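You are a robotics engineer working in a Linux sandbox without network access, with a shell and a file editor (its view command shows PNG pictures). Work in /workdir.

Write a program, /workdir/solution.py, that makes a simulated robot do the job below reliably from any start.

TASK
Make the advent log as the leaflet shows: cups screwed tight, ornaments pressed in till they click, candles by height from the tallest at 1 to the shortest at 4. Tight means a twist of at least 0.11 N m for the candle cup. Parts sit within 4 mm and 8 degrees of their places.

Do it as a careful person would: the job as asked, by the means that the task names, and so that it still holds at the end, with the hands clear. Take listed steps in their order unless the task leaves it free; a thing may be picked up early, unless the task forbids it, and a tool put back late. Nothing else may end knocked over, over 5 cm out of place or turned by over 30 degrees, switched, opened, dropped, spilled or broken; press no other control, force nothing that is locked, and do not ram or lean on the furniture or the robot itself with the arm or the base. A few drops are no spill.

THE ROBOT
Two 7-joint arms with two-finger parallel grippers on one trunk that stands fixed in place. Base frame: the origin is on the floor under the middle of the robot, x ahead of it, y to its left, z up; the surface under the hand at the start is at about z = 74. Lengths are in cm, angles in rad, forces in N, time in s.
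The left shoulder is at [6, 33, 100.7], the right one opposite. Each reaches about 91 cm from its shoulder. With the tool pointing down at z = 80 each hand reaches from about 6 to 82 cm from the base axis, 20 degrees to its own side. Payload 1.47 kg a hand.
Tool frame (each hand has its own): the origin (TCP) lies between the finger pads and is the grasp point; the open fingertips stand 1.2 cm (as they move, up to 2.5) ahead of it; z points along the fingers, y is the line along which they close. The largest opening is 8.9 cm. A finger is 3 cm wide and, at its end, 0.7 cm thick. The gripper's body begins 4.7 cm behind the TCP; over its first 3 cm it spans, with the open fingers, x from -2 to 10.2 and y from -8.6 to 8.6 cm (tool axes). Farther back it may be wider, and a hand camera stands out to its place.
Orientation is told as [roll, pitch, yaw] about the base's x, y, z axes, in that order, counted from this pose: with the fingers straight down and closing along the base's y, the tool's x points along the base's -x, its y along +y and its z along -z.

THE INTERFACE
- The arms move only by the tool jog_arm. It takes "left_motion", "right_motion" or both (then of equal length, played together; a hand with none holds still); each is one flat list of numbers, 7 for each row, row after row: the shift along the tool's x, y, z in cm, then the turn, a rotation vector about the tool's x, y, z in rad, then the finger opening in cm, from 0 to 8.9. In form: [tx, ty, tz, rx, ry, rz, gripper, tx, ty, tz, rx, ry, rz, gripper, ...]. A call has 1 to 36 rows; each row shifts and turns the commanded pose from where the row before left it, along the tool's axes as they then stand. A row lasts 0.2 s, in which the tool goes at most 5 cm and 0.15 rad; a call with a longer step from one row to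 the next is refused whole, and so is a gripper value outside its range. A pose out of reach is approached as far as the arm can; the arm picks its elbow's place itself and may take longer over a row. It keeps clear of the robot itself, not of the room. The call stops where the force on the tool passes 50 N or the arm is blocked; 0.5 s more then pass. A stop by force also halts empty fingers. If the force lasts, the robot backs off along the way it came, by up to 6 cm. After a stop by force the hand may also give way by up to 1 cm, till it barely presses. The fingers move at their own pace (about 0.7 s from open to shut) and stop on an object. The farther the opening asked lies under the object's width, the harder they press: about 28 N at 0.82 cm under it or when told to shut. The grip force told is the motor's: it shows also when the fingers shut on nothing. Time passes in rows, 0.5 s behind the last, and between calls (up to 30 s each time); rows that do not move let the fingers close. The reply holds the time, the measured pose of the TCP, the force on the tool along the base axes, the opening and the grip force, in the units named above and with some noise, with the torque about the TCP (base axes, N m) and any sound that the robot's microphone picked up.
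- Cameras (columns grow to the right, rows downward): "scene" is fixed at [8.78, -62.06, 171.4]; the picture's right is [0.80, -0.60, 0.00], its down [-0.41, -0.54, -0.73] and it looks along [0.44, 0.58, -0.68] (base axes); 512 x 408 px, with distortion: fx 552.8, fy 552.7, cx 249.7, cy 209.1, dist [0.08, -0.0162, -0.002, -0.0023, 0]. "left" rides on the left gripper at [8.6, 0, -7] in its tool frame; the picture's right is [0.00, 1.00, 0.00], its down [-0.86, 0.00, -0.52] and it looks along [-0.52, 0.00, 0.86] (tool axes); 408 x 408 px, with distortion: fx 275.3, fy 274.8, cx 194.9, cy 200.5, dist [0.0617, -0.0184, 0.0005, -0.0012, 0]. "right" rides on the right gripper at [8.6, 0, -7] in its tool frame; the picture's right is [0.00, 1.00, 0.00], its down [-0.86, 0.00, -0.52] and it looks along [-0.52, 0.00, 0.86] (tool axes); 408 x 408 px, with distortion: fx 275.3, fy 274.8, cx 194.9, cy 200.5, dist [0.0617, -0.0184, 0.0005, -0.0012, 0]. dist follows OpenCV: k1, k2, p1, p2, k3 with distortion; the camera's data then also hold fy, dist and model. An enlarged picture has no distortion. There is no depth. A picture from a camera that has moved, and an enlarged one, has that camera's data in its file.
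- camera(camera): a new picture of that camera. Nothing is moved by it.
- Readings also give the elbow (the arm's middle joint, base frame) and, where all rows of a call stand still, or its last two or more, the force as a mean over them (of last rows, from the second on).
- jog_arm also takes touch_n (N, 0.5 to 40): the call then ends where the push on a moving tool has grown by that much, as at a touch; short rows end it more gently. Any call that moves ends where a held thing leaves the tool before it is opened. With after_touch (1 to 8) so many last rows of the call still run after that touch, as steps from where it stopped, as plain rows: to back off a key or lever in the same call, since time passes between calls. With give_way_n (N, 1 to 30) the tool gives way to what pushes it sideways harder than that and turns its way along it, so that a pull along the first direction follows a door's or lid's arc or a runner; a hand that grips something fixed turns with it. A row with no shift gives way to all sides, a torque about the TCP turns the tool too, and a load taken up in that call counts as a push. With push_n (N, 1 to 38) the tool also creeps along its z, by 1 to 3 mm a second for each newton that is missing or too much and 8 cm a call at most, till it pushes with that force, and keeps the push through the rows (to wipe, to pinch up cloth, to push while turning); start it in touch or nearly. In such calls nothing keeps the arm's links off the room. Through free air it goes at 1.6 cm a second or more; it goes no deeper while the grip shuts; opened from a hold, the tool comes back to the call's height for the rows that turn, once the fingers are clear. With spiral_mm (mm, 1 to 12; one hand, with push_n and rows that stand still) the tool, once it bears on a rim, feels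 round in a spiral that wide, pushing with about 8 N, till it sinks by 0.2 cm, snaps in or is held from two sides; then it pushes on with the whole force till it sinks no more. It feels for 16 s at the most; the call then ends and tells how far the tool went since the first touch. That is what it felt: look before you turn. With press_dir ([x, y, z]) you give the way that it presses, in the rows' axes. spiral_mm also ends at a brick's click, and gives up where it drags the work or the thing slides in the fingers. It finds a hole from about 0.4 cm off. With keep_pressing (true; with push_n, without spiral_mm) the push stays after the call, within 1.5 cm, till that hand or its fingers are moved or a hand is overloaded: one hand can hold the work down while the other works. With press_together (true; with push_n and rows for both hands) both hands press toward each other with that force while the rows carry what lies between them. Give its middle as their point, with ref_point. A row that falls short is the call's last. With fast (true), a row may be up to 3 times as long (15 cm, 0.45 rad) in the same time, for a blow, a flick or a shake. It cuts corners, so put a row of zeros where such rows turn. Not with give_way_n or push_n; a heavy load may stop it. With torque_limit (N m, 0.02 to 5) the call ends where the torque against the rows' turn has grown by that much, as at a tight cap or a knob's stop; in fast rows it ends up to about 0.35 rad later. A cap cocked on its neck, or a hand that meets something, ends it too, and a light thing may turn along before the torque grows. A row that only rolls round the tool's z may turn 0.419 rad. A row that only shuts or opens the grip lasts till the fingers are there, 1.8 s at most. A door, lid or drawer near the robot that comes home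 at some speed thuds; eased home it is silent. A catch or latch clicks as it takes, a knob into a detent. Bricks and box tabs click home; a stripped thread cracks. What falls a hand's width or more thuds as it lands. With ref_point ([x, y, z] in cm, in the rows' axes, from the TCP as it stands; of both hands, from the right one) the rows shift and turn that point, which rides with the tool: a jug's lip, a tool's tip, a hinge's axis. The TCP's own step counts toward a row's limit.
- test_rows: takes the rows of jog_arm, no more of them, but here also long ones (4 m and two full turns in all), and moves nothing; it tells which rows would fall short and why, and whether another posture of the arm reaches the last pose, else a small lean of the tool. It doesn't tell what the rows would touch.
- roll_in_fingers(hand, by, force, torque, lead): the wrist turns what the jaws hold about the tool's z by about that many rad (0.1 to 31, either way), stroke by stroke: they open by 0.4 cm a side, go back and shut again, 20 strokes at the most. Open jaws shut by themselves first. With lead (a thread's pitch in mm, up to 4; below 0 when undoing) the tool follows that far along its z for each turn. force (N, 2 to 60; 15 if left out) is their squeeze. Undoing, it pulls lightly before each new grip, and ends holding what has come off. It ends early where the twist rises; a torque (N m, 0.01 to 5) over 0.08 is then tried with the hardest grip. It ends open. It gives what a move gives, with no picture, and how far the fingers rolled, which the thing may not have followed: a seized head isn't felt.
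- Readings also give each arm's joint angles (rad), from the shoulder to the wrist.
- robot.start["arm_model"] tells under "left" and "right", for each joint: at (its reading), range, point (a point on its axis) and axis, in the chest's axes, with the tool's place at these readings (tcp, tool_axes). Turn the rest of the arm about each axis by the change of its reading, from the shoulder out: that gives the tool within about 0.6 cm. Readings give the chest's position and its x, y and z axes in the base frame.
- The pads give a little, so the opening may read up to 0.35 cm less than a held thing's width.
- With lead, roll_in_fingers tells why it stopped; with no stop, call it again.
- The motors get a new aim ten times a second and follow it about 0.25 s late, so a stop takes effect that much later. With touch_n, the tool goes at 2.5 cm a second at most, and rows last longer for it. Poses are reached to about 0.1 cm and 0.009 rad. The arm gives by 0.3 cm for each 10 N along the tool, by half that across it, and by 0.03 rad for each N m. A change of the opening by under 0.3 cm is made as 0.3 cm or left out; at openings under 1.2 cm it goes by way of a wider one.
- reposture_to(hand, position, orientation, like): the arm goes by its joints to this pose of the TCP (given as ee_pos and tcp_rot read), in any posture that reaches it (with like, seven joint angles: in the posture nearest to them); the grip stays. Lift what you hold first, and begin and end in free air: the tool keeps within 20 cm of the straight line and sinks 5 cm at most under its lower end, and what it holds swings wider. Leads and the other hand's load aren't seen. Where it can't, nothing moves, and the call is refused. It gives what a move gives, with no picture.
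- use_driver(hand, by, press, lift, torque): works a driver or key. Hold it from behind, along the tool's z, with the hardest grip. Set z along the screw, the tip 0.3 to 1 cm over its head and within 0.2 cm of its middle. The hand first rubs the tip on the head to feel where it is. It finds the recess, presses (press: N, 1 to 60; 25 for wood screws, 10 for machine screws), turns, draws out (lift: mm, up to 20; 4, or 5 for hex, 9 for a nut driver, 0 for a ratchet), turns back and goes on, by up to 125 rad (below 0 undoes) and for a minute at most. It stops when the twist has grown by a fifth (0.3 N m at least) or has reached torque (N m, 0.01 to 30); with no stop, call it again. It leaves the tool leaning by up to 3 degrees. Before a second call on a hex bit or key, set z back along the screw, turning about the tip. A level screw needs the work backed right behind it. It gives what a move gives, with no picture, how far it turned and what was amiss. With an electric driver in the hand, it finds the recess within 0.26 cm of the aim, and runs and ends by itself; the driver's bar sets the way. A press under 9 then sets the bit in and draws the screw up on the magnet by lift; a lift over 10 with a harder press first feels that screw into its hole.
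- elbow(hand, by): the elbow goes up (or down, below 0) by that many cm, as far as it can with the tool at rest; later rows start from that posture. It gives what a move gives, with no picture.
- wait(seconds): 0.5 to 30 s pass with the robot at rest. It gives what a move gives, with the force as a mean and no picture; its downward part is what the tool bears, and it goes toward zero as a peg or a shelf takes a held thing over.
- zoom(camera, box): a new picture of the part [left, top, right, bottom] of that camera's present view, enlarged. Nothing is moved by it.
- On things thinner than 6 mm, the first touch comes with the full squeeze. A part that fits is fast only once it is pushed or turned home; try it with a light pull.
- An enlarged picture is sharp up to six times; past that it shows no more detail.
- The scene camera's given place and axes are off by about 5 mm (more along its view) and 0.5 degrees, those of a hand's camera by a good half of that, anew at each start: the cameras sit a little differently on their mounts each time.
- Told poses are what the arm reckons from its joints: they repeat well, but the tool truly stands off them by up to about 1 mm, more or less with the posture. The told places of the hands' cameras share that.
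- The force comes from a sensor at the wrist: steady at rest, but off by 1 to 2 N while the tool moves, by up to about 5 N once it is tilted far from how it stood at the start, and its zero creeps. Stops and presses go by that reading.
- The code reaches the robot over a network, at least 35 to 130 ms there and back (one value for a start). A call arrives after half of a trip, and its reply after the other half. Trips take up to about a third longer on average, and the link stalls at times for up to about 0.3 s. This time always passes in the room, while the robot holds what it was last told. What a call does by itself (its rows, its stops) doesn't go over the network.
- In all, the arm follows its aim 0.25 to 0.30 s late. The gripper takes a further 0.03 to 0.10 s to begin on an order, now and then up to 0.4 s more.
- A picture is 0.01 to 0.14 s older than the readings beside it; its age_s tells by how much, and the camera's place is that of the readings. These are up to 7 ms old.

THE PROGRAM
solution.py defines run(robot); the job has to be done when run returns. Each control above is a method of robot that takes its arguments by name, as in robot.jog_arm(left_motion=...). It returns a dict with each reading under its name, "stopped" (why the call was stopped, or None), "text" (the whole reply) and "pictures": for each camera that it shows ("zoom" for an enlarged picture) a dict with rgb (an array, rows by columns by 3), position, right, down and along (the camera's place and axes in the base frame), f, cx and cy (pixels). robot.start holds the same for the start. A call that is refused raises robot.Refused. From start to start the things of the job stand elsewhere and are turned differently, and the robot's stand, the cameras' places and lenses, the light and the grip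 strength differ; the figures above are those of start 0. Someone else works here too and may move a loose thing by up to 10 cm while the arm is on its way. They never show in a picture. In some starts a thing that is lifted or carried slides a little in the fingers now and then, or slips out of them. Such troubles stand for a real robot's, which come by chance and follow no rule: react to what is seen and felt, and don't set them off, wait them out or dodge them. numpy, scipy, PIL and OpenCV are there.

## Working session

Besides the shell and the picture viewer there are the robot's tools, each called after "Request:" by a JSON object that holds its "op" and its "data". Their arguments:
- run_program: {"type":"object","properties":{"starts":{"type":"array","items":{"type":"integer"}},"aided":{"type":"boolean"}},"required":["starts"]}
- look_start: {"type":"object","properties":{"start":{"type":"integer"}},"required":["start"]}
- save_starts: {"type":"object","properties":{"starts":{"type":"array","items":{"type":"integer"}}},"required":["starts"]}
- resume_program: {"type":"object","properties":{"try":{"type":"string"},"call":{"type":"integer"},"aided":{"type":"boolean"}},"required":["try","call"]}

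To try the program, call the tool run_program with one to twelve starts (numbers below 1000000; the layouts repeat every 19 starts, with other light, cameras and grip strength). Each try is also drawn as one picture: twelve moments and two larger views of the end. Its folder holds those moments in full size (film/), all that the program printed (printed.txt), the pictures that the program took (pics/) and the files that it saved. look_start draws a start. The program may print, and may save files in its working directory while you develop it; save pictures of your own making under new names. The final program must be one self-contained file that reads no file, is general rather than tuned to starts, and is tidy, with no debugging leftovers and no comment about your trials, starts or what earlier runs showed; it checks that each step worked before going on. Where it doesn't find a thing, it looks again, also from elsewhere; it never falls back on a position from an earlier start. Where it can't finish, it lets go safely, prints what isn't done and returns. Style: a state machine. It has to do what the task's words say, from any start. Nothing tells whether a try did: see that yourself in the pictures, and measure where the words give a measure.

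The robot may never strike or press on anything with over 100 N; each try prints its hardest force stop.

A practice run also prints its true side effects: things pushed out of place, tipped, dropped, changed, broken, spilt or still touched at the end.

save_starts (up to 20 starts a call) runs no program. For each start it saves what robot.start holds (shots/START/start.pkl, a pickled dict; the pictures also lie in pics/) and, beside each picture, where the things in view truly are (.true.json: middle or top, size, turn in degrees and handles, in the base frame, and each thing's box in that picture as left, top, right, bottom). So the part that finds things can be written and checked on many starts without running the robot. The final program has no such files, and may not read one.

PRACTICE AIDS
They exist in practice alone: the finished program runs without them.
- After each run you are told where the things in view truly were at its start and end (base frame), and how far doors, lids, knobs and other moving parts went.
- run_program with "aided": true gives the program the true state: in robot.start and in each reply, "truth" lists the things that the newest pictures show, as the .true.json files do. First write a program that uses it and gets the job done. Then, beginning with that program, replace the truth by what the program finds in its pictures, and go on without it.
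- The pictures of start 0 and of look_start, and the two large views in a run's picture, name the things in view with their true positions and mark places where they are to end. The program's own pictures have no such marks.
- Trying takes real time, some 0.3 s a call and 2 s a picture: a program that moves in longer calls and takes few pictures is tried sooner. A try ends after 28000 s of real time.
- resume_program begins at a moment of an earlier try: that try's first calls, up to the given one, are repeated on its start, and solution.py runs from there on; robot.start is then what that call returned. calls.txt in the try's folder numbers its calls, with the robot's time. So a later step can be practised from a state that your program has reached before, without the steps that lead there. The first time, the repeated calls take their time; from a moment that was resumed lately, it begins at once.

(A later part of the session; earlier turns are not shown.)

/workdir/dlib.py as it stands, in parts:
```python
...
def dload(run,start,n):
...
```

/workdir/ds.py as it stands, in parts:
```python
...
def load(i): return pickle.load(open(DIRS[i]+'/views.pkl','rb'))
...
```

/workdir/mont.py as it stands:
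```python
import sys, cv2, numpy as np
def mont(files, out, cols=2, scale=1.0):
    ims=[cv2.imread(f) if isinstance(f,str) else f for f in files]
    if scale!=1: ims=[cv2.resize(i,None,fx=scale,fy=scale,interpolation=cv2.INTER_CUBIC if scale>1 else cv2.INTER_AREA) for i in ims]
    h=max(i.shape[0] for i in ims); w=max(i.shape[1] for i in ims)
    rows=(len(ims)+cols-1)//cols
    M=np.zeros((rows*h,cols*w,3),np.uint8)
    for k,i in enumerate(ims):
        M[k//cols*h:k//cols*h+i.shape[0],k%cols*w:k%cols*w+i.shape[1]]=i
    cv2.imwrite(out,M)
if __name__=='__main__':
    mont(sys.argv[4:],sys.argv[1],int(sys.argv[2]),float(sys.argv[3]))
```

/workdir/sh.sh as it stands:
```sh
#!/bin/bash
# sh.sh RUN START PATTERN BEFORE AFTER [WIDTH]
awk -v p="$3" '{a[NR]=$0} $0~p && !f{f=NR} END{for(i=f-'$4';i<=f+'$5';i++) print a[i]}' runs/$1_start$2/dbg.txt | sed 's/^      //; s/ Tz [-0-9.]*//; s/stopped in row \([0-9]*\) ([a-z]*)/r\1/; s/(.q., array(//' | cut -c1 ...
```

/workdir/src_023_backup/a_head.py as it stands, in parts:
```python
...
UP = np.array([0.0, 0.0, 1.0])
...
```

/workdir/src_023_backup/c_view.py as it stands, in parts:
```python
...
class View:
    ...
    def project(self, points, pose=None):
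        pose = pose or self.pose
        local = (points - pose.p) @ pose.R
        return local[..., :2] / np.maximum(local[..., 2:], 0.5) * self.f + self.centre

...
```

View /tmp/m.png

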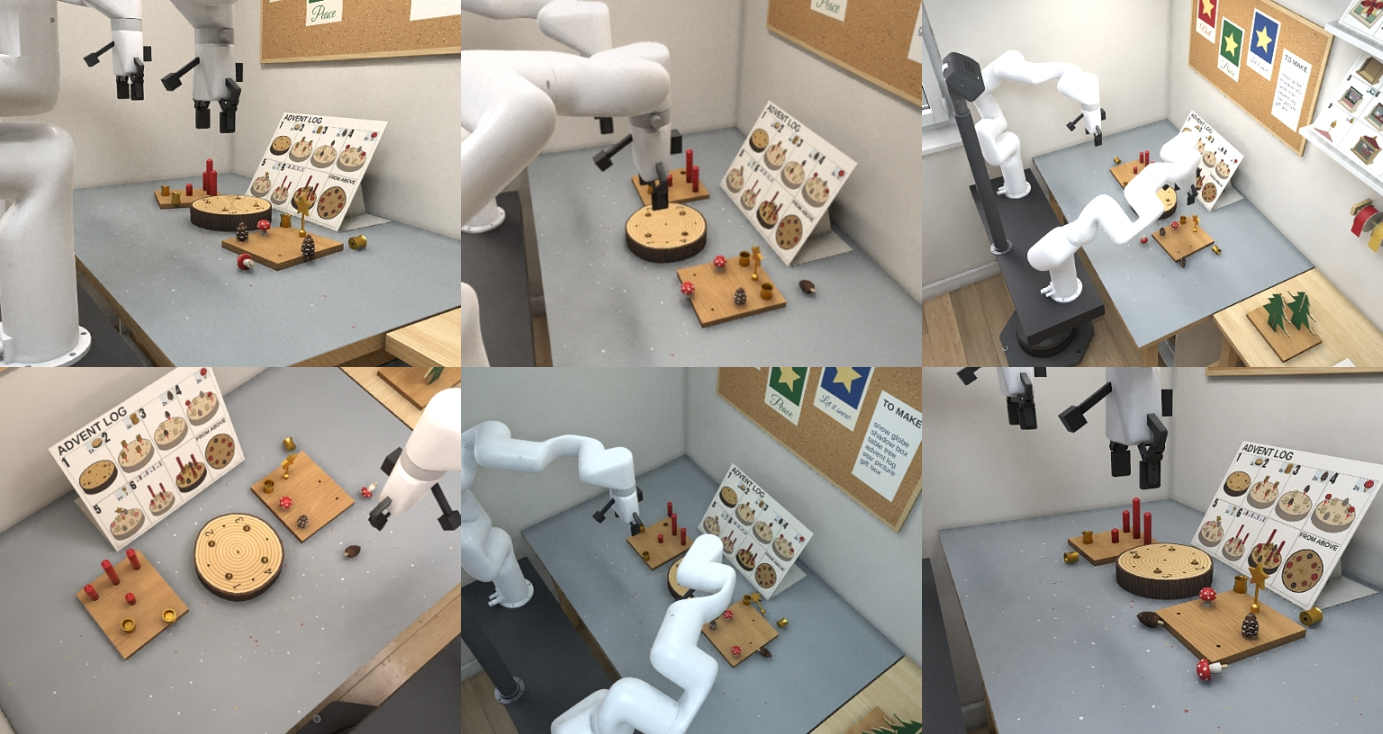

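```bash
cd /workdir && grep -n -i "force\b\|50 N\|passes\|passed" runs/023_start283/dbg.txt | head -5 | cut -c1-260; ./sh.sh 023 282 'the cup did not stay' 22 4 200; echo -----; ./sh.sh 023 272 'the cup did not stay' 22 4 200
```

```text
654:      #639 1037 jog r  [68.81, -4.33, 84.57] [   1.    1. -104.] F [-0.6, 0.4, 1.0] Tz 0.01 w 0.0  stopped in row 1 (right): the force on the tool passed its limit at 50 N (the readings are from after the stop) ['heard: snap']
#189 236 jog r  [55.53, -11.31, 84.42] [-1. 34. 74.] F [0.0, 0.2, -1.1] w 2.89   
#190 236 jog r  [55.51, -11.32, 85.78] [-1. 34. 73.] F [-0.2, 0.1, -1.2] w 2.89   
ALIGN t=236 cpu=26
#193 239 rep l  [49.15, 11.23, 96.16] [ -0. -36. -75.] F [-0.1, 0.4, 0.0] w 8.88 [ 0.27, -0.13,  0.03,  2.34,  0.82,  0.75,  1.57]))  
#196 240 rep l  [49.14, 11.25, 106.17] [ -0. -36. -75.] F [-0.2, 0.6, -0.1] w 8.88 [ 0.23, -0.23,  0.03,  2.17,  0.67,  0.98,  1.77]))  
#197 243 rep l  [63.59, 10.31, 106.17] [  -0.  -36. -120.] F [-0.1, 0.4, -0.2] w 8.88 [0.12, 0.79, 0.06, 0.72, 0.56, 1.84, 1.3 ]))  
#198 244 rep l  [67.2, 8.8, 96.18] [  -0.  -36. -120.] F [-0.3, 0.2, -0.9] w 8.88 [0.14, 0.99, 0.06, 0.65, 0.54, 1.72, 1.24]))  
  log n 20 moved [0.01 0.01 0.  ] 0.04
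  inhand d10 cup foot moved [0.02 0.04 0.03] axis [ 0.23 -1.37] yaw 0.1 c [ 55.36 -11.82  82.63] err [-0.04  0.08  0.03] tilt 1.4 true 2 [22.12 23.82]
#201 247 rep l  [36.03, 32.89, 105.38] [  0. -24. -20.] F [0.1, 0.6, 0.1] w 8.88 [-0.16, -0.97,  0.02,  2.66,  0.24,  1.09,  2.58]))  
LOWER t=247 cpu=27
#202 248 jog r  [55.19, -11.07, 84.38] [-1. 36. 73.] F [-0.3, 0.4, -1.2] w 2.89   
#203 250 jog r  [55.19, -11.07, 84.35] [-1. 35. 73.] F [-0.1, 0.3, -1.4] w 2.89   
#204 251 jog r {'touch_n': 2.5} [55.21, -11.07, 83.82] [-1. 36. 73.] F [-0.1, 0.4, -0.2] w 2.89  r6: TOUCH 
#205 252 jog r  [55.22, -11.07, 83.82] [-1. 36. 73.] F [-0.9, 0.1, 2.2] w 2.89   
#206 253 jog r  [55.22, -11.06, 83.82] [-1. 36. 73.] F [-1.8, -0.3, 4.1] w 2.89   
#207 254 jog r  [55.22, -11.1, 83.47] [-2. 35. 73.] F [2.9, 0.3, -1.2] w 2.89   
#208 255 jog r  [55.23, -11.08, 83.34] [-1. 35. 73.] F [1.4, 1.2, -2.1] w 2.85   
RELEASE t=255 cpu=27
#209 256 jog r  [55.21, -11.11, 83.33] [-1. 35. 73.] F [-0.1, 0.1, -0.3] w 4.37   
#210 258 jog r  [56.19, -7.07, 89.06] [-2. 36. 73.] F [-0.2, 0.1, -0.4] w 4.37   
  confirm d11 cup NONE [0.85 7.16]
  !! release Trouble('the cup did not stay where it was put')
RECOVER t=258 cpu=28
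SURVEY t=258 cpu=28
#212 261 rep r  [36.02, -32.91, 105.33] [  0. -24.  20.] F [-0.7, -0.2, -0.2] w 4.37 [-0.16, -0.97,  0.02,  2.66,  0.24,  1.09,  2.58]))  
#213 263 rep l  [49.03, 26.71, 103.59] [  0.   3. -30.] F [0.1, 0.7, -0.1] w 8.88 [ 0.12, -0.11,  0.04,  1.95, -0.02,  1.35,  2.78]))  
-----
#255 406 jog r  [45.32, -11.28, 96.16] [ -0. -36.   0.] F [0.9, -0.6, -0.4] w 8.88   
#258 409 rep r  [49.89, -41.53, 107.34] [ 11. -47. -47.] F [1.0, -0.5, -0.4] w 8.88 [-0.13, -0.57,  0.01,  2.58, -0.78,  0.47, -1.93]))  
#259 414 rep r  [69.26, -27.89, 92.98] [ -0. -36.  90.] F [0.0, 0.6, -0.5] w 8.88 [-0.13,  0.65,  0.01,  1.32,  0.63,  1.31,  1.23]))  
  log n 20 moved [-0.02 -0.05  0.  ] 0.15
  inhand d14 cup foot moved [ 0.01 -0.03  0.06] axis [ 1.28 -0.86] yaw -0.1 c [ 69.29 -11.34  82.6 ] err [-0.01 -0.04 -0.  ] tilt 1.5 true 0 [16.47 19.08]
#262 418 rep r  [35.97, -32.96, 105.37] [  0. -24.  20.] F [0.5, -0.1, 0.0] w 8.88 [-0.16, -0.97,  0.02,  2.66,  0.24,  1.09,  2.58]))  
LOWER t=418 cpu=32
#263 419 jog l  [68.56, -11.18, 83.6] [  1.  23. 172.] F [0.1, 0.0, -2.0] w 2.92   
#264 420 jog l  [68.55, -11.19, 83.61] [  1.  23. 172.] F [-0.1, -0.1, -1.7] w 2.92   
#265 422 jog l {'touch_n': 2.5} [68.56, -11.18, 82.96] [  1.  23. 172.] F [-0.2, -0.2, -1.5] w 2.92  r6: TOUCH 
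#266 423 jog l  [68.58, -11.18, 83.0] [  1.  23. 172.] F [-0.2, -0.2, -1.4] w 2.92   
#267 424 jog l  [68.56, -11.19, 82.82] [  1.  23. 172.] F [-0.1, -0.4, -1.6] w 2.92   
#268 424 jog l  [68.58, -11.17, 82.66] [  1.  23. 172.] F [0.9, -0.8, -2.2] w 2.92   
#269 425 jog l  [68.58, -11.17, 82.66] [  1.  23. 172.] F [-0.1, -0.1, -1.3] w 2.92   
#270 426 jog l  [68.58, -11.17, 82.66] [  1.  23. 172.] F [-1.4, 0.8, 1.7] w 2.92   
#271 427 jog l  [68.58, -11.17, 82.66] [  1.  23. 172.] F [-1.9, 1.1, 2.8] w 2.92   
#272 428 jog l  [68.57, -11.16, 82.65] [  1.  24. 172.] F [1.0, -0.8, 2.7] w 2.92   
#273 428 jog l  [68.58, -11.17, 82.66] [  1.  23. 172.] F [0.6, -0.9, -1.8] w 2.92   
RELEASE t=428 cpu=32
#274 430 jog l  [68.59, -11.17, 82.77] [  1.  23. 172.] F [-0.1, -0.1, -1.0] w 4.41   
#275 432 jog l  [65.82, -10.62, 89.13] [  1.  24. 172.] F [-0.1, -0.1, -0.5] w 4.41   
  confirm d15 cup NONE [-1.53  7.4 ]
  !! release Trouble('the cup did not stay where it was put')
RECOVER t=432 cpu=32
SURVEY t=432 cpu=32
#277 433 rep r  [36.01, -32.95, 105.41] [  0. -24.  20.] F [0.5, 0.1, -0.2] w 8.88 [-0.16, -0.97,  0.02,  2.65,  0.24,  1.09,  2.58]))  
#278 436 rep l  [49.02, 26.79, 103.62] [  0.   3. -30.] F [-0.3, -0.3, -0.4] w 4.41 [ 0.21, -0.11, -0.05,  1.96, -0.02,  1.35,  2.78]))  
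```

```bash
cd /workdir && python3 mont.py /tmp/m.png 2 1.3 runs/023_start282/d011_confirm_cup.jpg runs/023_start272/d015_confirm_cup.jpg; awk '/the cup did not stay/{f=1} f&&/^  log \[/{p=1} p{print; n++} n>16{exit}' runs/023_start282/dbg.txt | cut -c1-150;  awk '/the cup did not stay/{f=1} f&&/^  log \[/{p=1} p{print; n++} n>16{exit}' runs/023_start272/dbg.txt | cut -c1-150
```

```text
  log [59.77 -6.95 78.5 ] 0.0 boards 2 leaflet [77.35 -6.8  74.  ] parts 13 [(array([ 0.19, -0.12, -0.05]), array([-0.11, -0.08, -0.2 ])), (array([0.0
    cup [ 55.01 -11.56  79.9 ] 0
    cup [53.5  10.69 75.42] 87
    star [ 48.76 -21.05  74.59] 92
    shortest candle [61.24 21.67 76.9 ] 0
    toadstool [ 60.75 -24.92  78.2 ] 0
    cone [ 47.35 -29.49  75.4 ] 110
    tall candle [66.3  14.47 79.4 ] 0
    cup [ 66.81 -34.71  77.  ] 0
    cup [56.91 25.02 77.  ] 0
    tallest candle [67.55 20.36 80.65] 0
    cone [ 60.71 -36.88  77.5 ] 0
    short candle [68.86 26.19 78.15] 0
    toadstool [ 54.25 -36.9   78.2 ] 0
CHOOSE t=297 cpu=43
SCREW t=297 cpu=43
      #261 314 rep l  [35.95, 32.95, 105.37] [  0. -24. -20.] F [-0.2, 0.6, -0.1] Tz -0.05 w 8.88 ('q', array([-0.16, -0.97,  0.02,  2.66,  0.24,  1.0
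  log [63.97 -7.17 78.5 ] 96.3 boards 2 leaflet [83.65 -6.8  74.  ] parts 13 [(array([-0.38,  0.19,  0.01]), array([-0.26,  0.06,  0.03])), (array([-0
    cup [58.78 -3.01 79.9 ] 0
    cup [68.12 -1.98 79.9 ] 0
    cup [ 59.81 -12.35  79.9 ] 0
    toadstool [ 65.83 -25.04  78.2 ] 0
    tall candle [71.5  13.12 79.4 ] 0
    shortest candle [64.38 18.27 76.9 ] 0
    tallest candle [70.8  19.05 80.65] 0
    toadstool [ 59.32 -37.03  78.2 ] 0
    short candle [76.97 25.71 77.75] 0
    cone [ 78.38 -29.82  75.46] 113
    star [ 72.35 -31.03  82.83] 0
    cone [ 83.3  -43.6   75.38] 109
    cup [ 69.17 -11.27  79.9 ] 0
CHOOSE t=471 cpu=44
SCREW t=471 cpu=44
      #326 484 rep l  [35.98, 32.94, 105.34] [ -0. -24. -20.] F [0.3, -0.2, -0.7] Tz 0.03 w 8.88 ('q', array([-0.16, -0.97,  0.02,  2.66,  0.24,  1.09
```

View /tmp/m.png

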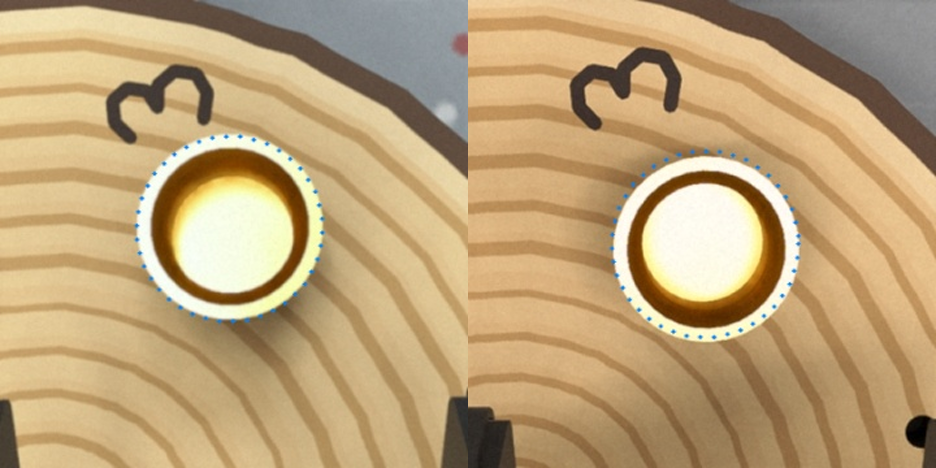

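```bash
cd /workdir && cat src/c_view.py src/b_parts.py
```

```text
# ---------------------------------------------------------------- pictures

@dataclass(eq=False)
class Camera:
    """What is learnt about one camera: its colour cast and how it sits on its mount."""
    white: np.ndarray = None
    mount: Pose = field(default_factory=lambda: flat(0, 0, 0))

    def balance(self, pictures):
        """Takes the table, the greyest large surface, as white."""
        pixels = np.vstack([rgb[::4, ::4].reshape(-1, 3) for rgb in pictures]).astype(np.float32)
        grey = (np.ptp(pixels, axis=1) < 0.3 * pixels.max(1)) & (pixels.min(1) > 70)
        table = np.median(pixels[grey], 0)
        self.white = table / table.mean()


def colour_maps(rgb, white, blur):
    """How much each pixel looks like each material, from 0 to 1."""
    r, g, b = cv2.split(cv2.GaussianBlur(rgb.astype(np.float32), (0, 0), blur) / white)
    yellow, orange = (g - b) / (r + 8), (r - g) / (r + 8)
    glint = ramp(yellow - 1.6 * orange, -0.02, 0.04) * ramp(yellow, 0.13, 0.19) * ramp(r, 25, 45)
    brass = np.maximum(ramp(yellow, 0.29, 0.37), glint)
    red = ramp(orange, 0.38, 0.52) * ramp(yellow, 0.25, 0.15)
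    brown = ramp(r - 150 * orange, 110, 85) * ramp(orange, 0.1, 0.18) * ramp(orange - yellow, 0.015, 0.06) * (1 - red)
    wood = ramp(yellow, 0.11, 0.17) * ramp(r, 60, 90) * (1 - brass) * (1 - brown)
    pale = ramp(r - b, 6, 16) * ramp(yellow, 0.17, 0.11) * ramp(r, 95, 125) * ramp(orange, 0.2, 0.12)
    black = ramp(r, 65, 45) * ramp(orange, 0.17, 0.09)
    stem = ramp(yellow, 0.045, 0.075) * ramp(yellow, 0.2, 0.17) * ramp(orange, 0.2, 0.16) * ramp(r, 45, 65)
    tan = ramp(yellow, 0.14, 0.2) * ramp(r, 35, 50) * (1 - brass)
    return {'brass': brass, 'red': red, 'brown': brown, 'wood': wood, 'pale': pale, 'black': black, 'stem': stem,
            'tan': tan}


class View:
    """An undistorted picture, with the place it was taken from."""

    def __init__(self, picture, camera, robot_balls):
        u, _, vt = np.linalg.svd(np.array([picture['right'], picture['down'], picture['along']]).T)
        self.told = Pose(np.array(picture['position'], float), u @ vt)
        self.camera = camera
        self.rgb = np.ascontiguousarray(picture['rgb'])
        self.size = np.array(self.rgb.shape[1::-1])
        self.f, self.centre = picture['f'], np.array([picture['cx'], picture['cy']])
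        self.robot_balls = robot_balls
        self.evidence = {}

    @property
    def pose(self):
        return self.told @ self.camera.mount

    def project(self, points, pose=None):
        pose = pose or self.pose
        local = (points - pose.p) @ pose.R
        return local[..., :2] / np.maximum(local[..., 2:], 0.5) * self.f + self.centre

    def scale(self, point):
        """Pixels for each cm at that point."""
        pose = self.pose
        return self.f / max((point - pose.p) @ pose.axis, 0.5)

    def shows(self, point, margin=0.0):
        uv, rim = self.project(point), margin * self.scale(point)
        return (point - self.pose.p) @ self.pose.axis > 3 and np.all((uv > -rim) & (uv < self.size + rim))

    def sample(self, image, uv, outside):
        """The image at a table of pixels."""
        return cv2.remap(image, np.clip(uv, -9, 9999).astype(np.float32), None, cv2.INTER_LINEAR, borderValue=outside)

    def on_plane(self, image, plane, half, step):
        """The image as it lies in the x-y plane of a pose, rows along y and columns along x."""
        pose = self.pose
        half = np.round(np.broadcast_to(half, 2) / step).astype(int)
        corner = plane([-half[0] * step, -half[1] * step, 0])
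        lens = np.array([[self.f, 0, self.centre[0]], [0, self.f, self.centre[1]], [0, 0, 1]])
        matrix = lens @ pose.R.T @ np.c_[plane.R[:, :2] * step, corner - pose.p]
        out = cv2.warpPerspective(image, matrix, tuple(2 * half + 1), flags=cv2.INTER_LINEAR | cv2.WARP_INVERSE_MAP)
        x, y = np.arange(2 * half[0] + 1), np.arange(2 * half[1] + 1)[:, None]
        out[matrix[2, 0] * x + matrix[2, 1] * y + matrix[2, 2] < 1] = 0
        return out

    def paint(self, mask, corners, value=1, grow=0):
        hull = cv2.convexHull(np.clip(self.project(corners), -5000, 5000).astype(np.float32))
        hull = np.round(hull * 16).astype(np.int32)
        cv2.fillConvexPoly(mask, hull, value, shift=4)
        if grow:
            cv2.polylines(mask, [hull], True, value, 2 * grow, shift=4)

    def blank(self):
        return np.zeros(self.rgb.shape[:2], np.uint8)

    def robot_mask(self, within=np.inf):
        """Where the robot may be in the picture, as far as it is within that distance."""
        mask, pose = self.blank(), self.pose
        for ball in self.robot_balls:
            if ball[3] + 1 < (ball[:3] - pose.p) @ pose.axis < within:
                centre = self.project(ball[:3], pose)
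                radius = (ball[3] + 0.3) * self.scale(ball[:3]) / (unit(ball[:3] - pose.p) @ pose.axis)
                if np.abs(centre).max() < 20000:
                    cv2.circle(mask, (int(centre[0]), int(centre[1])), int(radius), 1, -1)
        return mask

    def colours(self, blur=0.8):
        return colour_maps(self.rgb, self.camera.white, blur)


# ---------------------------------------------------------------- the parts

@dataclass(eq=False)
class Kind:
    """A part's shape. Its z runs from its foot to its head."""
    name: str
    colour: str
    pieces: list        # (colour, corners of a convex piece)
    solids: list        # what the hand has to keep clear of
    body: float         # height of the middle of what shows its colour
    lying: float        # tilt at which it rests on its side
    loose: float = 1.0  # how deep its peg goes into the log before it has to be pressed

    @property
    def family(self):
        return self.name.split()[-1]

    @property
    def corners(self):
        return np.vstack([corners for _, corners in self.pieces])

    @property
    def length(self):
        return self.corners[:, 2].max()


def star_points(middle, outer, inner, thickness):
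    for k in range(5):
        a = (k + np.array([0, -0.5, 0, 0.5])) * 2 * np.pi / 5
        r = np.array([0, inner, outer, inner])
        yield 'brass', np.vstack([np.c_[r * np.sin(a), np.full(4, y), middle + r * np.cos(a)]
                                  for y in (-thickness / 2, thickness / 2)])


def candle(name, height):
    return Kind(name + ' candle', 'red', [('red', lathe((0, 0.98), (height - 0.7, 0.98), (height, 0.28)))],
                [rod(0, height - 0.2, 1.0)], height / 2, math.pi / 2)


PEG = ('peg', lathe((0, 0.2), (0.12, 0.28), (PEG_LENGTH, 0.28)))
CUP = Kind('cup', 'brass',
           [('brass', lathe((0, 1.33), (0.8, 1.33))), ('brass', lathe((0.8, 1.19), (2.4, 1.2))),
            ('brass', lathe((2.4, 1.2), (2.74, 1.46), (2.8, 1.46)))],
           [rod(0, 2.4, 1.35), rod(2.4, 2.8, 1.5)], 1.4, math.radians(86))
CONE = Kind('cone', 'brown',
            [PEG, ('brown', lathe((1.15, 0.75), (1.6, 1.3), (2.3, 1.41), (3.2, 1.32), (4.4, 0.96), (5.47, 0.28)))],
            [rod(0, 1.1, 0.3), rod(1.1, 4.0, 1.45), rod(4.0, 5.5, 1.0)], 3.0, math.radians(105))
TOADSTOOL = Kind('toadstool', 'red',
                 [PEG, ('pale', lathe((1.1, 0.77), (1.6, 0.8), (3.05, 0.58))),
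                  ('red', lathe((3.05, 1.63), (3.4, 1.6), (3.95, 1.37), (4.45, 0.88), (4.7, 0.25)))],
                 [rod(0, 1.1, 0.3), rod(1.1, 3.0, 0.8), rod(3.0, 4.0, 1.65), rod(4.0, 4.7, 1.2)], 3.7,
                 math.radians(99), 0.55)
STAR = Kind('star', 'brass',
            [PEG, ('brass', lathe((1.1, 0.77), (2.25, 0.77), (2.6, 0.28))), ('brass', lathe((2.6, 0.27), (7.5, 0.27))),
             *star_points(8.33, 2.56, 1.17, 0.78)],
            [rod(0, 7.5, 0.3), rod(1.1, 2.4, 0.8), Solid(Pose(8.33 * UP, turn([np.pi / 2, 0, 0])), (2.5, 0.4))],
            8.33, math.radians(93))
CANDLES = [candle('tallest', 12.5), candle('tall', 10.0), candle('short', 7.5), candle('shortest', 5.0)]
KIT = [CUP] * 4 + [CONE] * 2 + [TOADSTOOL] * 2 + [STAR] + CANDLES


@dataclass(eq=False)
class Part:
    kind: Kind
    pose: Pose
    views: list = field(default_factory=list)

    @property
    def middle(self):
        return self.pose(UP * self.kind.body)

    @property
    def tilt(self):
        return angle_between(self.pose.axis, UP)

    @property
    def solids(self):
        return [solid.moved(self.pose) for solid in self.kind.solids]

    @property
    def frame(self):
        """Its pose; for a round part, spun so that y is level."""
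        if self.kind is STAR:
            return self.pose
        return Pose(self.pose.p, leaning(self.tilt, math.atan2(self.pose.axis[1], self.pose.axis[0])))
```

```bash
cd /workdir && cat src/e_find.py
```

```text
# ---------------------------------------------------------------- finding the parts

COLOURS = ('brass', 'red', 'brown', 'pale', 'peg')
VOXEL = 0.5


def read_colours(view, scene, point=None, held=False):
    """Stores for each colour where the view shows it (228), shows none of it (28) or cannot tell (128).

    In a view of the part at one point the other parts are known, so their colours count as ground."""
    def closed(image, cm):
        size = int(cm * scale / 2) * 2 + 3
        return cv2.morphologyEx(image, cv2.MORPH_CLOSE, cv2.getStructuringElement(cv2.MORPH_ELLIPSE, (size, size)))

    pose, known = view.pose, point is not None
    if point is None:
        point = pose.p + pose.axis * (pose.p[2] - TABLE) / max(-pose.axis[2], 0.5)
    scale = view.scale(point)
    maps, clear = view.colours(max(0.8, 0.035 * scale)), 1 - view.robot_mask(view.f / scale - 4 if held else np.inf)
    dark_sides, log_face, view.log_mask = view.blank(), view.blank(), view.blank()
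    for board in scene.board_solids:
        view.paint(dark_sides, board.pose(grid(*[(-h, h) for h in board.half + 0.1])))
        view.paint(dark_sides, board.pose(grid(*[(-h, h) for h in board.half[:2] - 0.25], [board.half[2]])), 0)
    view.paint(view.log_mask, log_corners(scene.log))
    view.paint(log_face, scene.log(lathe((0, LOG_RADIUS - 0.9))))
    dark_sides = (dark_sides | view.log_mask) > log_face
    brass, red, brown = maps['brass'], closed(maps['red'], 0.5), closed(maps['brown'] * ~dark_sides, 0.5)
    ground, brown = np.clip(1 - brass - red - brown, 0, 1) * clear, brown * clear
    bright = ground * np.clip(1 - maps['black'] - np.where(dark_sides, closed(maps['brown'], 0.5), maps['brown']), 0, 1)
    light = cv2.GaussianBlur(view.rgb[..., 0].astype(np.float32), (0, 0), 1.0)
    peg = maps['tan'] * np.maximum(ramp(light / (closed(light, 0.9) + 1), 0.85, 0.7), closed(1 - maps['tan'], 0.9))
    stem = 2 * maps['stem'] - 1 if known else 2 * maps['pale'] + maps['wood'] - 1
    if held:
        ground = np.clip(1 - brass - red, 0, 1) * clear
    layers = (brass - ground - known * red, red - ground - known * brass,
              brown - bright * (1 - maps['pale']) - known * np.maximum(brass, red),
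              (ground if held else bright) * stem, (ground if held else bright) * (2 * peg - 1))
    view.evidence = {colour: (100 * np.clip(layer, -1, 1) + 128.5).astype(np.uint8)
                     for colour, layer in zip(COLOURS, layers)}
    return view


def visible_pieces(kind, pose, scene):
    """The part's pieces in the room, less what is sunk in a hole; scene is None for a part in the air."""
    sunk = scene.floor_under(pose.p, 0.3) - pose.p[2] if scene and pose.axis[2] > 0.95 else 0.0
    sunk = sunk if sunk < 1.6 else 0.0
    return [(colour, pose(np.maximum(corners, [-9, -9, sunk]))) for colour, corners in kind.pieces
            if corners[:, 2].max() > sunk + 0.3]


def outline(view, pieces):
    """For each piece: its colour, and points of the part's outline with their outward normals in the picture."""
    hulls, spacing, eye = [], max(0.25 * view.scale(pieces[0][1][0]), 3), view.pose
    for colour, corners in pieces:
        uv = view.project(corners, eye)
        order = cv2.convexHull(uv.astype(np.float32), returnPoints=False)[:, 0]
        order = np.append(order, order[0])
        edges = np.diff(uv[order], axis=0)
        hulls.append((colour, corners[order], uv[order], unit(edges[:, ::-1] * [1, -1]), np.hypot(*edges.T) + 1e-9))
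    for k, (colour, corners, uv, normals, lengths) in enumerate(hulls):
        ends = np.cumsum(lengths)
        along = np.arange(spacing / 2, ends[-1], spacing)
        edge = np.searchsorted(ends, along)
        back = ((ends[edge] - along) / lengths[edge])[:, None]
        pixels = uv[edge] * back + uv[edge + 1] * (1 - back)
        free = np.ones(len(edge), bool)
        for _, _, other, walls, _ in hulls[:k] + hulls[k + 1:]:
            free &= (pixels @ walls.T - np.sum(other[:-1] * walls, 1)).max(1, initial=-1) > 0.1
        if free.any():
            yield colour, (corners[edge] * back + corners[edge + 1] * (1 - back))[free], normals[edge[free]]


def hidden_by(platforms, points, eye):
    """Which points lie behind the top of a board or of the log."""
    hidden = np.zeros(len(points), bool)
    for solid in platforms:
        below = solid.pose.p[2] + solid.half[-1] - points[:, 2]
        if below.max() > 0.01:
            crossing = points + (eye - points) * (below / (eye[2] - points[:, 2]))[:, None]
            hidden |= (below > 0.01) & (solid.distance(crossing) < 0.15)
    return hidden


def edge_misses(view, pieces, reach, platforms):
    """Outline points, the direction in space in which each is measured, its miss in cm and its weight."""
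    eye, scale = view.pose, view.scale(pieces[0][1][0])
    step = max(reach * scale / 8, 0.6)
    steps = np.arange(-11, 12) * step
    edges = list(outline(view, pieces))
    if not edges:
        return np.zeros((0, 8))
    profiles = np.vstack([view.sample(view.evidence[colour], view.project(points, eye)[:, None]
                                      + steps[:, None] * normals[:, None], 128) for colour, points, normals in edges])
    points, normals = (np.vstack([edge[k] for edge in edges]) for k in (1, 2))
    sums = np.cumsum(profiles - 128.0, 1) / 300
    inside, outside = sums[:, 3:-3] - sums[:, :-6], sums[:, 6:] - sums[:, 3:-3]
    contrast, each = inside - outside, np.arange(len(points))
    best = np.argmax(contrast[:, 1:-1] - 0.03 * abs(np.arange(-7, 8)), 1) + 1
    a, b, c = (contrast[each, best + k] for k in (-1, 0, 1))
    miss = (best - 7.5 + np.clip((c - a) / (2 * np.maximum(2 * b - a - c, 0.05)), -1, 1)) * step
    weight = np.clip(np.minimum(inside[each, best], -outside[each, best]), 0, 1) * ~hidden_by(platforms, points, eye.p)
    ways = np.c_[normals, -np.sum(normals * (view.project(points, eye) - view.centre), 1) / view.f] @ eye.R.T
    return np.c_[points, ways, miss * ((points - eye.p) @ eye.axis) / view.f, weight / (0.03 + 1 / scale) ** 2]


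FREE, UPRIGHT = np.array([20, 20, 20, 40, 40, 40.0]), np.array([20, 20, 1e9, 1e9, 1e9, 40])
REACHES = (0.7, 0.7, 0.5, 0.4, 0.3, 0.2, 0.2)


def fit_part(kind, pose, views, scene, stiffness=FREE, reaches=REACHES, trust=0.0):
    """Moves the pose till the part's outline lies on the colour edges of all views; trust holds it back."""
    platforms, first = scene.platforms if scene else [], pose
    for reach in reaches:
        pieces = visible_pieces(kind, pose, scene)
        rows = np.vstack([edge_misses(view, pieces, reach, platforms) for view in views])
        middle, corners = pose(UP * kind.body), np.vstack([corners for _, corners in pieces])
        lowest = corners[corners[:, 2].argmin()]
        if scene and abs(gap := scene.floor_under(middle) + 0.03 - lowest[2]) < 0.7:
            rows = np.vstack([rows, [*lowest, *UP, gap, 4000]])
        miss = rows[:, 6]
        J = np.c_[rows[:, 3:6], np.cross(rows[:, :3] - middle, rows[:, 3:6])]
        x, pull = np.zeros(6), trust * np.r_[first(UP * kind.body) - middle, rotvec_of(first.R @ pose.R.T)]
        for softness in (1.0, 0.4, 0.25):
            weight = rows[:, 7] / (1 + ((miss - J @ x) / (softness * reach)) ** 2)
            x = np.linalg.solve(J.T @ (J * weight[:, None]) + np.diag(stiffness + trust), J.T @ (weight * miss) + pull)
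        pose = pose.turned(x[3:], middle).shifted(x[:3])
    return pose


def support(views, kind, pose, scene):
    """Over all views, in cm2: the part's area that shows its colours less what shows none; the area that tells."""
    middle, pieces = pose(UP * kind.body), visible_pieces(kind, pose, scene)
    total = np.zeros(2)
    for view in views:
        labels, eye = view.blank(), view.pose
        for colour, corners in pieces if (eye.p - middle) @ pose.axis > 0 else pieces[::-1]:
            view.paint(labels, corners, COLOURS.index(colour) + 1)
        x, y, w, h = cv2.boundingRect(labels)
        window = np.s_[y:y + h, x:x + w]
        for colour, share in ((kind.colour, 1.0), ('pale', 0.4 if scene else 0.8), ('peg', 0.0 if scene else 0.8)):
            seen = (view.evidence[colour][window] - 128.0) * (labels[window] == COLOURS.index(colour) + 1) / 100
            if middle[2] < LOG_TOP:
                seen = np.maximum(seen, view.log_mask[window] - 1.0)
            total += np.array([seen.sum(), np.abs(seen).sum()]) * share / view.scale(middle) ** 2
    return total


def convincing(seen, area=1.5, share=0.55):
    agrees, tells = seen
    return agrees > max(share * tells, area)


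def plausibility(kind, pose, scene):
    """1 for a part that rests on something, less for one that floats or is sunk into something."""
    corners = np.vstack([corners for _, corners in visible_pieces(kind, pose, scene)])
    gap = min(corners[:, 2].min() - TABLE, *(solid.distance(corners).min() for solid in scene.platforms))
    return 1 / (1 + max(abs(gap) - 0.35, 0))


def fit_lying(kind, pose, views, scene):
    """Fits a part in any pose; gives its support, weighed by how plausible the pose is, and the pose."""
    pose = fit_part(kind, pose, views, scene)
    return support(views, kind, pose, scene) * [plausibility(kind, pose, scene), 1], pose


def fit_standing(kind, pose, views, scene):
    """The same for each way in which the part could stand upright there, on something or in a hole."""
    middle = pose(UP * kind.body)
    floors = {scene.floor_under(middle, margin) for margin in (-0.5, 1.0)}
    depths = {'cup': [0], 'candle': [0, CUP_FLOOR]}.get(kind.family, [PEG_LENGTH, kind.loose])
    for floor, depth in itertools.product(floors, depths):
        foot = floor + depth if kind in CANDLES and floor == LOG_TOP else floor - depth
        if foot >= TABLE and abs(foot + kind.body - middle[2]) < 1.8:
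            fitted = fit_part(kind, flat(*middle[:2], foot, yaw_of(pose)), views, scene, UPRIGHT)
            yield support(views, kind, fitted, scene) * [1.08 if depth else 1.04, 1], fitted


def fit_held(kind, pose, views, tool):
    """Fits a part in the fingers, where it may have turned between the pads or slid; gives its support and pose."""
    def fitted(guess, reaches, trust):
        fit = fit_part(kind, guess, views, None, reaches=reaches, trust=trust)
        return support(views, kind, fit, None), fit

    def merit(fit):
        return fit[0][0] * (1 - 0.15 * angle_between(fit[1].axis, pose.axis))

    pivot = pose(UP * np.clip(pose.inverse()(tool(UP * 1.5))[2], 0, kind.length - 1))
    guesses = [pose.turned(tool.R @ (roll, swing, 0), pivot) for roll, swing in grid(span(0.4, 0.4), span(0.6, 0.3))]
    guesses += [pose.shifted(-UP * slide) for slide in (0.7, -0.7, 1.4)]
    rough = sorted((fitted(guess, (1.0, 0.7, 0.7, 0.5), 50) for guess in guesses), key=merit)
    moved = max((fitted(fit, REACHES, 50) for _, fit in rough[-3:]), key=merit)
    unmoved = fitted(pose, REACHES, np.repeat([500, 3000], 3))
    return moved if merit(moved) > 1.05 * merit(unmoved) else unmoved


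def resting_turns(kind):
    """Ways in which the part may stand, lie or lean."""
    degrees = {'cup': (40, 86, 135, 180), 'cone': (45, 78, 105, 140), 'toadstool': (35, 70, 99, 127, 157, 180),
               'star': (55, 78, 93), 'candle': (75, 90)}[kind.family]
    spins = np.radians((0, 45, 90, 135)) if kind is STAR else (0,)
    count = 24 if kind.family in ('star', 'candle') else 12
    headings = np.linspace(0, 2 * np.pi, count, endpoint=False)
    turns = [leaning(0, heading) for heading in (headings[:count // 2] if kind is STAR else [0])]
    turns += [leaning(math.radians(tilt), heading, spin) for tilt in degrees for spin in spins
              for heading in (headings if tilt < 180 else [0])]
    return np.array(turns)


def inner_points(kind):
    """Points that fill the part's coloured body, from its middle."""
    points = grid(span(2.5, VOXEL), span(2.5, VOXEL), np.arange(VOXEL / 2, kind.length, VOXEL))
    inside = np.min([solid.distance(points) for solid in kind.solids], 0) < -0.15
    lowest = min(corners[:, 2].min() for colour, corners in kind.pieces if colour == kind.colour)
    return points[inside & (points[:, 2] > lowest)] - UP * kind.body


class Votes:
    """For each small cube over the table, how well the views agree that it has a part's colour."""

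    def __init__(self, views, scene):
        self.origin = np.append(WORK_AREA[0], TABLE + VOXEL / 2)
        heights = self.origin[2] + np.arange(36) * VOXEL
        agree = tell = 0
        for view in views:
            high = np.dstack([view.evidence[colour] for colour in COLOURS[:3]]).astype(np.int16) - 128
            low = np.where(view.log_mask[..., None], np.maximum(high, 0), high)
            seen = np.array([view.on_plane(low if z < LOG_TOP else high, *area_plane(z), VOXEL) for z in heights])
            agree, tell = agree + seen, tell + np.abs(seen)
        self.volume = ((3 * agree - tell) / (2 * tell + np.float32(200))).transpose(3, 2, 1, 0)
        lumps = uniform_filter(np.maximum(self.volume, 0), (0, 3, 3, 3))
        self.seeds = np.argwhere(lumps > 0.25)
        self.strengths = lumps[tuple(self.seeds.T)]
        self.places = self.origin + self.seeds[:, 1:] * VOXEL
        for solid in scene.platforms + scene.leaflet_solids:
            self.clear(solid, 0.0)

    def clear(self, solid, margin):
        gone = solid.distance(self.places) < margin
        self.strengths[gone] = 0
        self.volume[tuple(self.seeds[gone].T)] = 0

    def best(self, colours):
        """The colour and place of the strongest lump of these colours, and its strength."""
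        strengths = self.strengths * np.isin(self.seeds[:, 0], [COLOURS.index(colour) for colour in colours])
        if not strengths.any():
            return None, None, 0
        k = strengths.argmax()
        return COLOURS[self.seeds[k, 0]], self.places[k], strengths[k]

    def climb(self, kind, seed):
        """The poses near the seed in which the part takes in most votes."""
        volume, turns = self.volume[COLOURS.index(kind.colour)], resting_turns(kind)
        filling = inner_points(kind)
        shapes = filling[::len(filling) // 70 | 1] @ turns.transpose(0, 2, 1) / VOXEL
        middles = np.tile((seed - self.origin) / VOXEL, (len(turns), 1))
        for _ in range(14):
            moves = np.concatenate([np.tile(np.vstack([[0, 0, 0], np.eye(3), -np.eye(3)]), (len(turns), 1, 1)),
                                    turns[:, None, :, 2] * [[2], [-2]]], 1)
            index = np.round((middles[:, None] + moves)[:, :, None] + shapes[:, None]).astype(int)
            inside = np.clip(index, 0, np.array(volume.shape) - 1)
            votes = np.where(index[..., 2] < 0, -0.5, volume[inside[..., 0], inside[..., 1], inside[..., 2]]).sum(2)
            if not votes.argmax(1).any():
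                break
            middles += moves[np.arange(len(turns)), votes.argmax(1)]
        return [Pose(self.origin + middles[k] * VOXEL - turns[k][:, 2] * kind.body, turns[k])
                for k in np.argsort(-votes.max(1))[:5 if kind is STAR else 1]]


def best_pose(kind, guesses, views, scene):
    """Fits the part from each guess, then from the other resting turns that look best; (support, pose)."""
    def best():
        return max(fits, key=lambda fit: fit[0][0])

    def merit(pose):
        return -support(views, kind, pose, scene)[0] * plausibility(kind, pose, scene)

    fits = [fit_lying(kind, pose, views, scene) for pose in guesses]
    if kind not in CANDLES:
        middle = best()[1](UP * kind.body)
        others = sorted((Pose(middle - R[:, 2] * kind.body, R) for R in resting_turns(kind)), key=merit)
        others = sorted((fit_part(kind, pose, views, scene, FREE, (1.0, 0.7)) for pose in others[:10]), key=merit)
        fits += [fit_lying(kind, pose, views, scene) for pose in others[:2]]
    pose = best()[1]
    if kind is CUP or (kind.family in ('cone', 'candle') and abs(pose.axis[2]) < 0.8):
        fits.append(fit_lying(kind, pose.turned(pose.R[:, 0] * np.pi, pose(UP * kind.body)), views, scene))
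    fits += fit_standing(kind, pose, views, scene)
    return best()


def silhouette(view, part):
    mask = view.blank()
    for _, corners in part.kind.pieces:
        view.paint(mask, part.pose(corners), grow=1)
    return mask > 0


def explain_away(part, view, in_front=None):
    """Takes a part's own pixels out of a view, so that they count for no other, nor against one that it hides.

    A part that is known to be in front of it keeps its pixels."""
    mask = silhouette(view, part) & ~silhouette(view, in_front) if in_front else silhouette(view, part)
    for colour, image in view.evidence.items():
        image[mask & np.where(image < 128, not in_front, colour in (part.kind.colour, 'brown'))] = 128


def may_hide(other, part, eye):
    points = part.pose(np.outer(np.linspace(0, part.kind.length, 5), UP))
    lines = points + unit(eye - points) * np.arange(0, 25, 0.7)[:, None, None]
    return min(solid.distance(lines).min() for solid in other.solids) < 1.4


def find_parts(views, scene, wanted, known=()):
    """Looks for the wanted kinds of parts, besides the known parts, in views from several places."""
    for view in views:
        read_colours(view, scene)
        for part in known:
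            explain_away(part, view)
    votes, wanted, found = Votes(views, scene), list(wanted), []
    for solid in [solid for part in known for solid in part.solids]:
        votes.clear(solid, 0.5)
    for _ in range(80):
        colour, seed, strength = votes.best({kind.colour for kind in wanted})
        if strength < 0.25:
            break
        near = [view for view in views if view.shows(seed, 1.0)]
        if sum(view.sample(view.evidence[colour], view.project(seed)[None, None], 128) > 160 for view in near) >= 2:
            kinds = [kind for kind in dict.fromkeys(wanted) if kind.colour == colour]
            fits = [(*best_pose(kind, votes.climb(kind, seed), near, scene), kind) for kind in kinds]
            seen, pose, kind = max(fits, key=lambda fit: fit[0][0])
            if convincing(seen, 7.0):
                found.append(Part(kind, pose))
                wanted.remove(kind)
                for view in views:
                    explain_away(found[-1], view)
                for solid in found[-1].solids:
                    votes.clear(solid, 0.7)
        votes.clear(rod(-1, 1, 1).moved(flat(*seed)), 0.0)
    return found
```

```bash
cd /workdir && cat > t55.py <<'E'
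from dlib import *
import glob
# share of blown-out pixels in the close views of all dev runs
rows=[]
for d in sorted(glob.glob('runs/02[13]_start*')):
    fr=[]
    for f in sorted(glob.glob(d+'/d0*.pkl'))[::2]:
        for v in pickle.load(open(f,'rb'))['views']:
            im=cv2.imdecode(v[5]['rgb'],1); fr.append(((im.min(2)>200)&(im.max(2)>250)).mean())
    fr=np.array(fr); print(d,len(fr),np.percentile(fr,[50,90,100]).round(3))
for r,s,n in ((23,282,11),(23,272,15)):
    k,poses,V,sc,T=dload(r,s,n); im=V[0].rgb; c=V[0].project(poses[0](UP*2.8)).astype(int)
    print(im[c[1],c[0]-90:c[0]+91:6].tolist(), V[0].camera.white)
E
python3 t55.py
```

```text
runs/021_start233 95 [0.    0.008 0.027]
runs/021_start234 68 [0.    0.001 0.101]
runs/021_start235 86 [0.    0.001 0.061]
runs/021_start238 80 [0.001 0.007 0.08 ]
runs/021_start240 86 [0.    0.001 0.052]
runs/021_start241 72 [0.    0.001 0.03 ]
runs/021_start242 74 [0.    0.024 0.139]
runs/021_start244 74 [0.    0.    0.001]
runs/021_start245 81 [0.    0.014 0.132]
runs/021_start246 89 [0.    0.012 0.164]
runs/021_start259 74 [0.    0.019 0.035]
runs/021_start265 78 [0.    0.006 0.059]
runs/023_start269 85 [0.    0.    0.002]
runs/023_start271 90 [0.    0.039 0.056]
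runs/023_start272 66 [0.    0.024 0.15 ]
runs/023_start276 72 [0.    0.003 0.116]
runs/023_start277 76 [0.    0.001 0.065]
runs/023_start278 82 [0.    0.001 0.084]
runs/023_start279 71 [0.003 0.073 0.199]
runs/023_start280 74 [0.    0.005 0.316]
runs/023_start281 87 [0.   0.05 0.23]
runs/023_start282 97 [0.    0.001 0.047]
runs/023_start283 91 [0.001 0.035 0.272]
runs/023_start284 99 [0.    0.001 0.009]
[[181, 146, 96], [182, 148, 95], [250, 253, 241], [249, 254, 245], [112, 75, 35], [95, 51, 2], [126, 71, 1], [214, 166, 63], [246, 236, 140], [249, 255, 223], [247, 254, 235], [248, 255, 237], [243, 251, 231], [245, 252, 232], [248, 252, 232], [246, 252, 230], [246, 253, 230], [248, 255, 226], [247, 253, 222], [249, 255, 219], [246, 254, 213], [249, 255, 211], [251, 255, 207], [248, 254, 198], [248, 245, 185], [130, 67, 0], [107, 54, 0], [248, 253, 186], [247, 253, 177], [166, 137, 87], [161, 131, 85]] [0.96  1.008 1.032]
[[177, 145, 97], [172, 139, 94], [255, 252, 230], [255, 253, 239], [107, 62, 15], [108, 55, 0], [249, 220, 141], [255, 249, 190], [253, 248, 223], [253, 247, 236], [255, 254, 242], [255, 254, 241], [255, 249, 236], [255, 252, 238], [252, 252, 235], [252, 247, 232], [255, 251, 238], [255, 253, 238], [253, 251, 237], [252, 248, 233], [255, 252, 238], [252, 249, 227], [255, 251, 193], [255, 239, 142], [165, 102, 17], [113, 57, 1], [117, 66, 3], [255, 250, 236], [253, 251, 238], [199, 165, 113], [196, 160, 113]] [1.005 0.998 0.998]
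```

```bash
cd /workdir && cat > t56.py <<'E'
from dlib import *
import glob
out=[]
for d in sorted(glob.glob('runs/02[13]_start*')):
    best=[]
    for f in sorted(glob.glob(d+'/d0*.pkl')):
        for v in pickle.load(open(f,'rb'))['views']:
            im=cv2.imdecode(v[5]['rgb'],1); m=(im[...,:2].min(2)>235)&(im[...,2]>170); best.append((m.mean(),im,m))
    best.sort(key=lambda x:-x[0])
    for s,im,m in best[:1]:
        im=im[...,::-1].copy(); e=cv2.morphologyEx(m.astype(np.uint8),cv2.MORPH_GRADIENT,np.ones((3,3)))>0; im[e]=(255,0,0)
        im=cv2.resize(im,(230,230),interpolation=cv2.INTER_AREA); cv2.putText(im,d[-3:],(3,14),0,.5,(0,160,0),2); out.append(im)
cv2.imwrite('/tmp/m.png',np.vstack([np.hstack(out[i:i+6]) for i in range(0,24,6)]))
E
python3 t56.py
```

```text
(no output)
```

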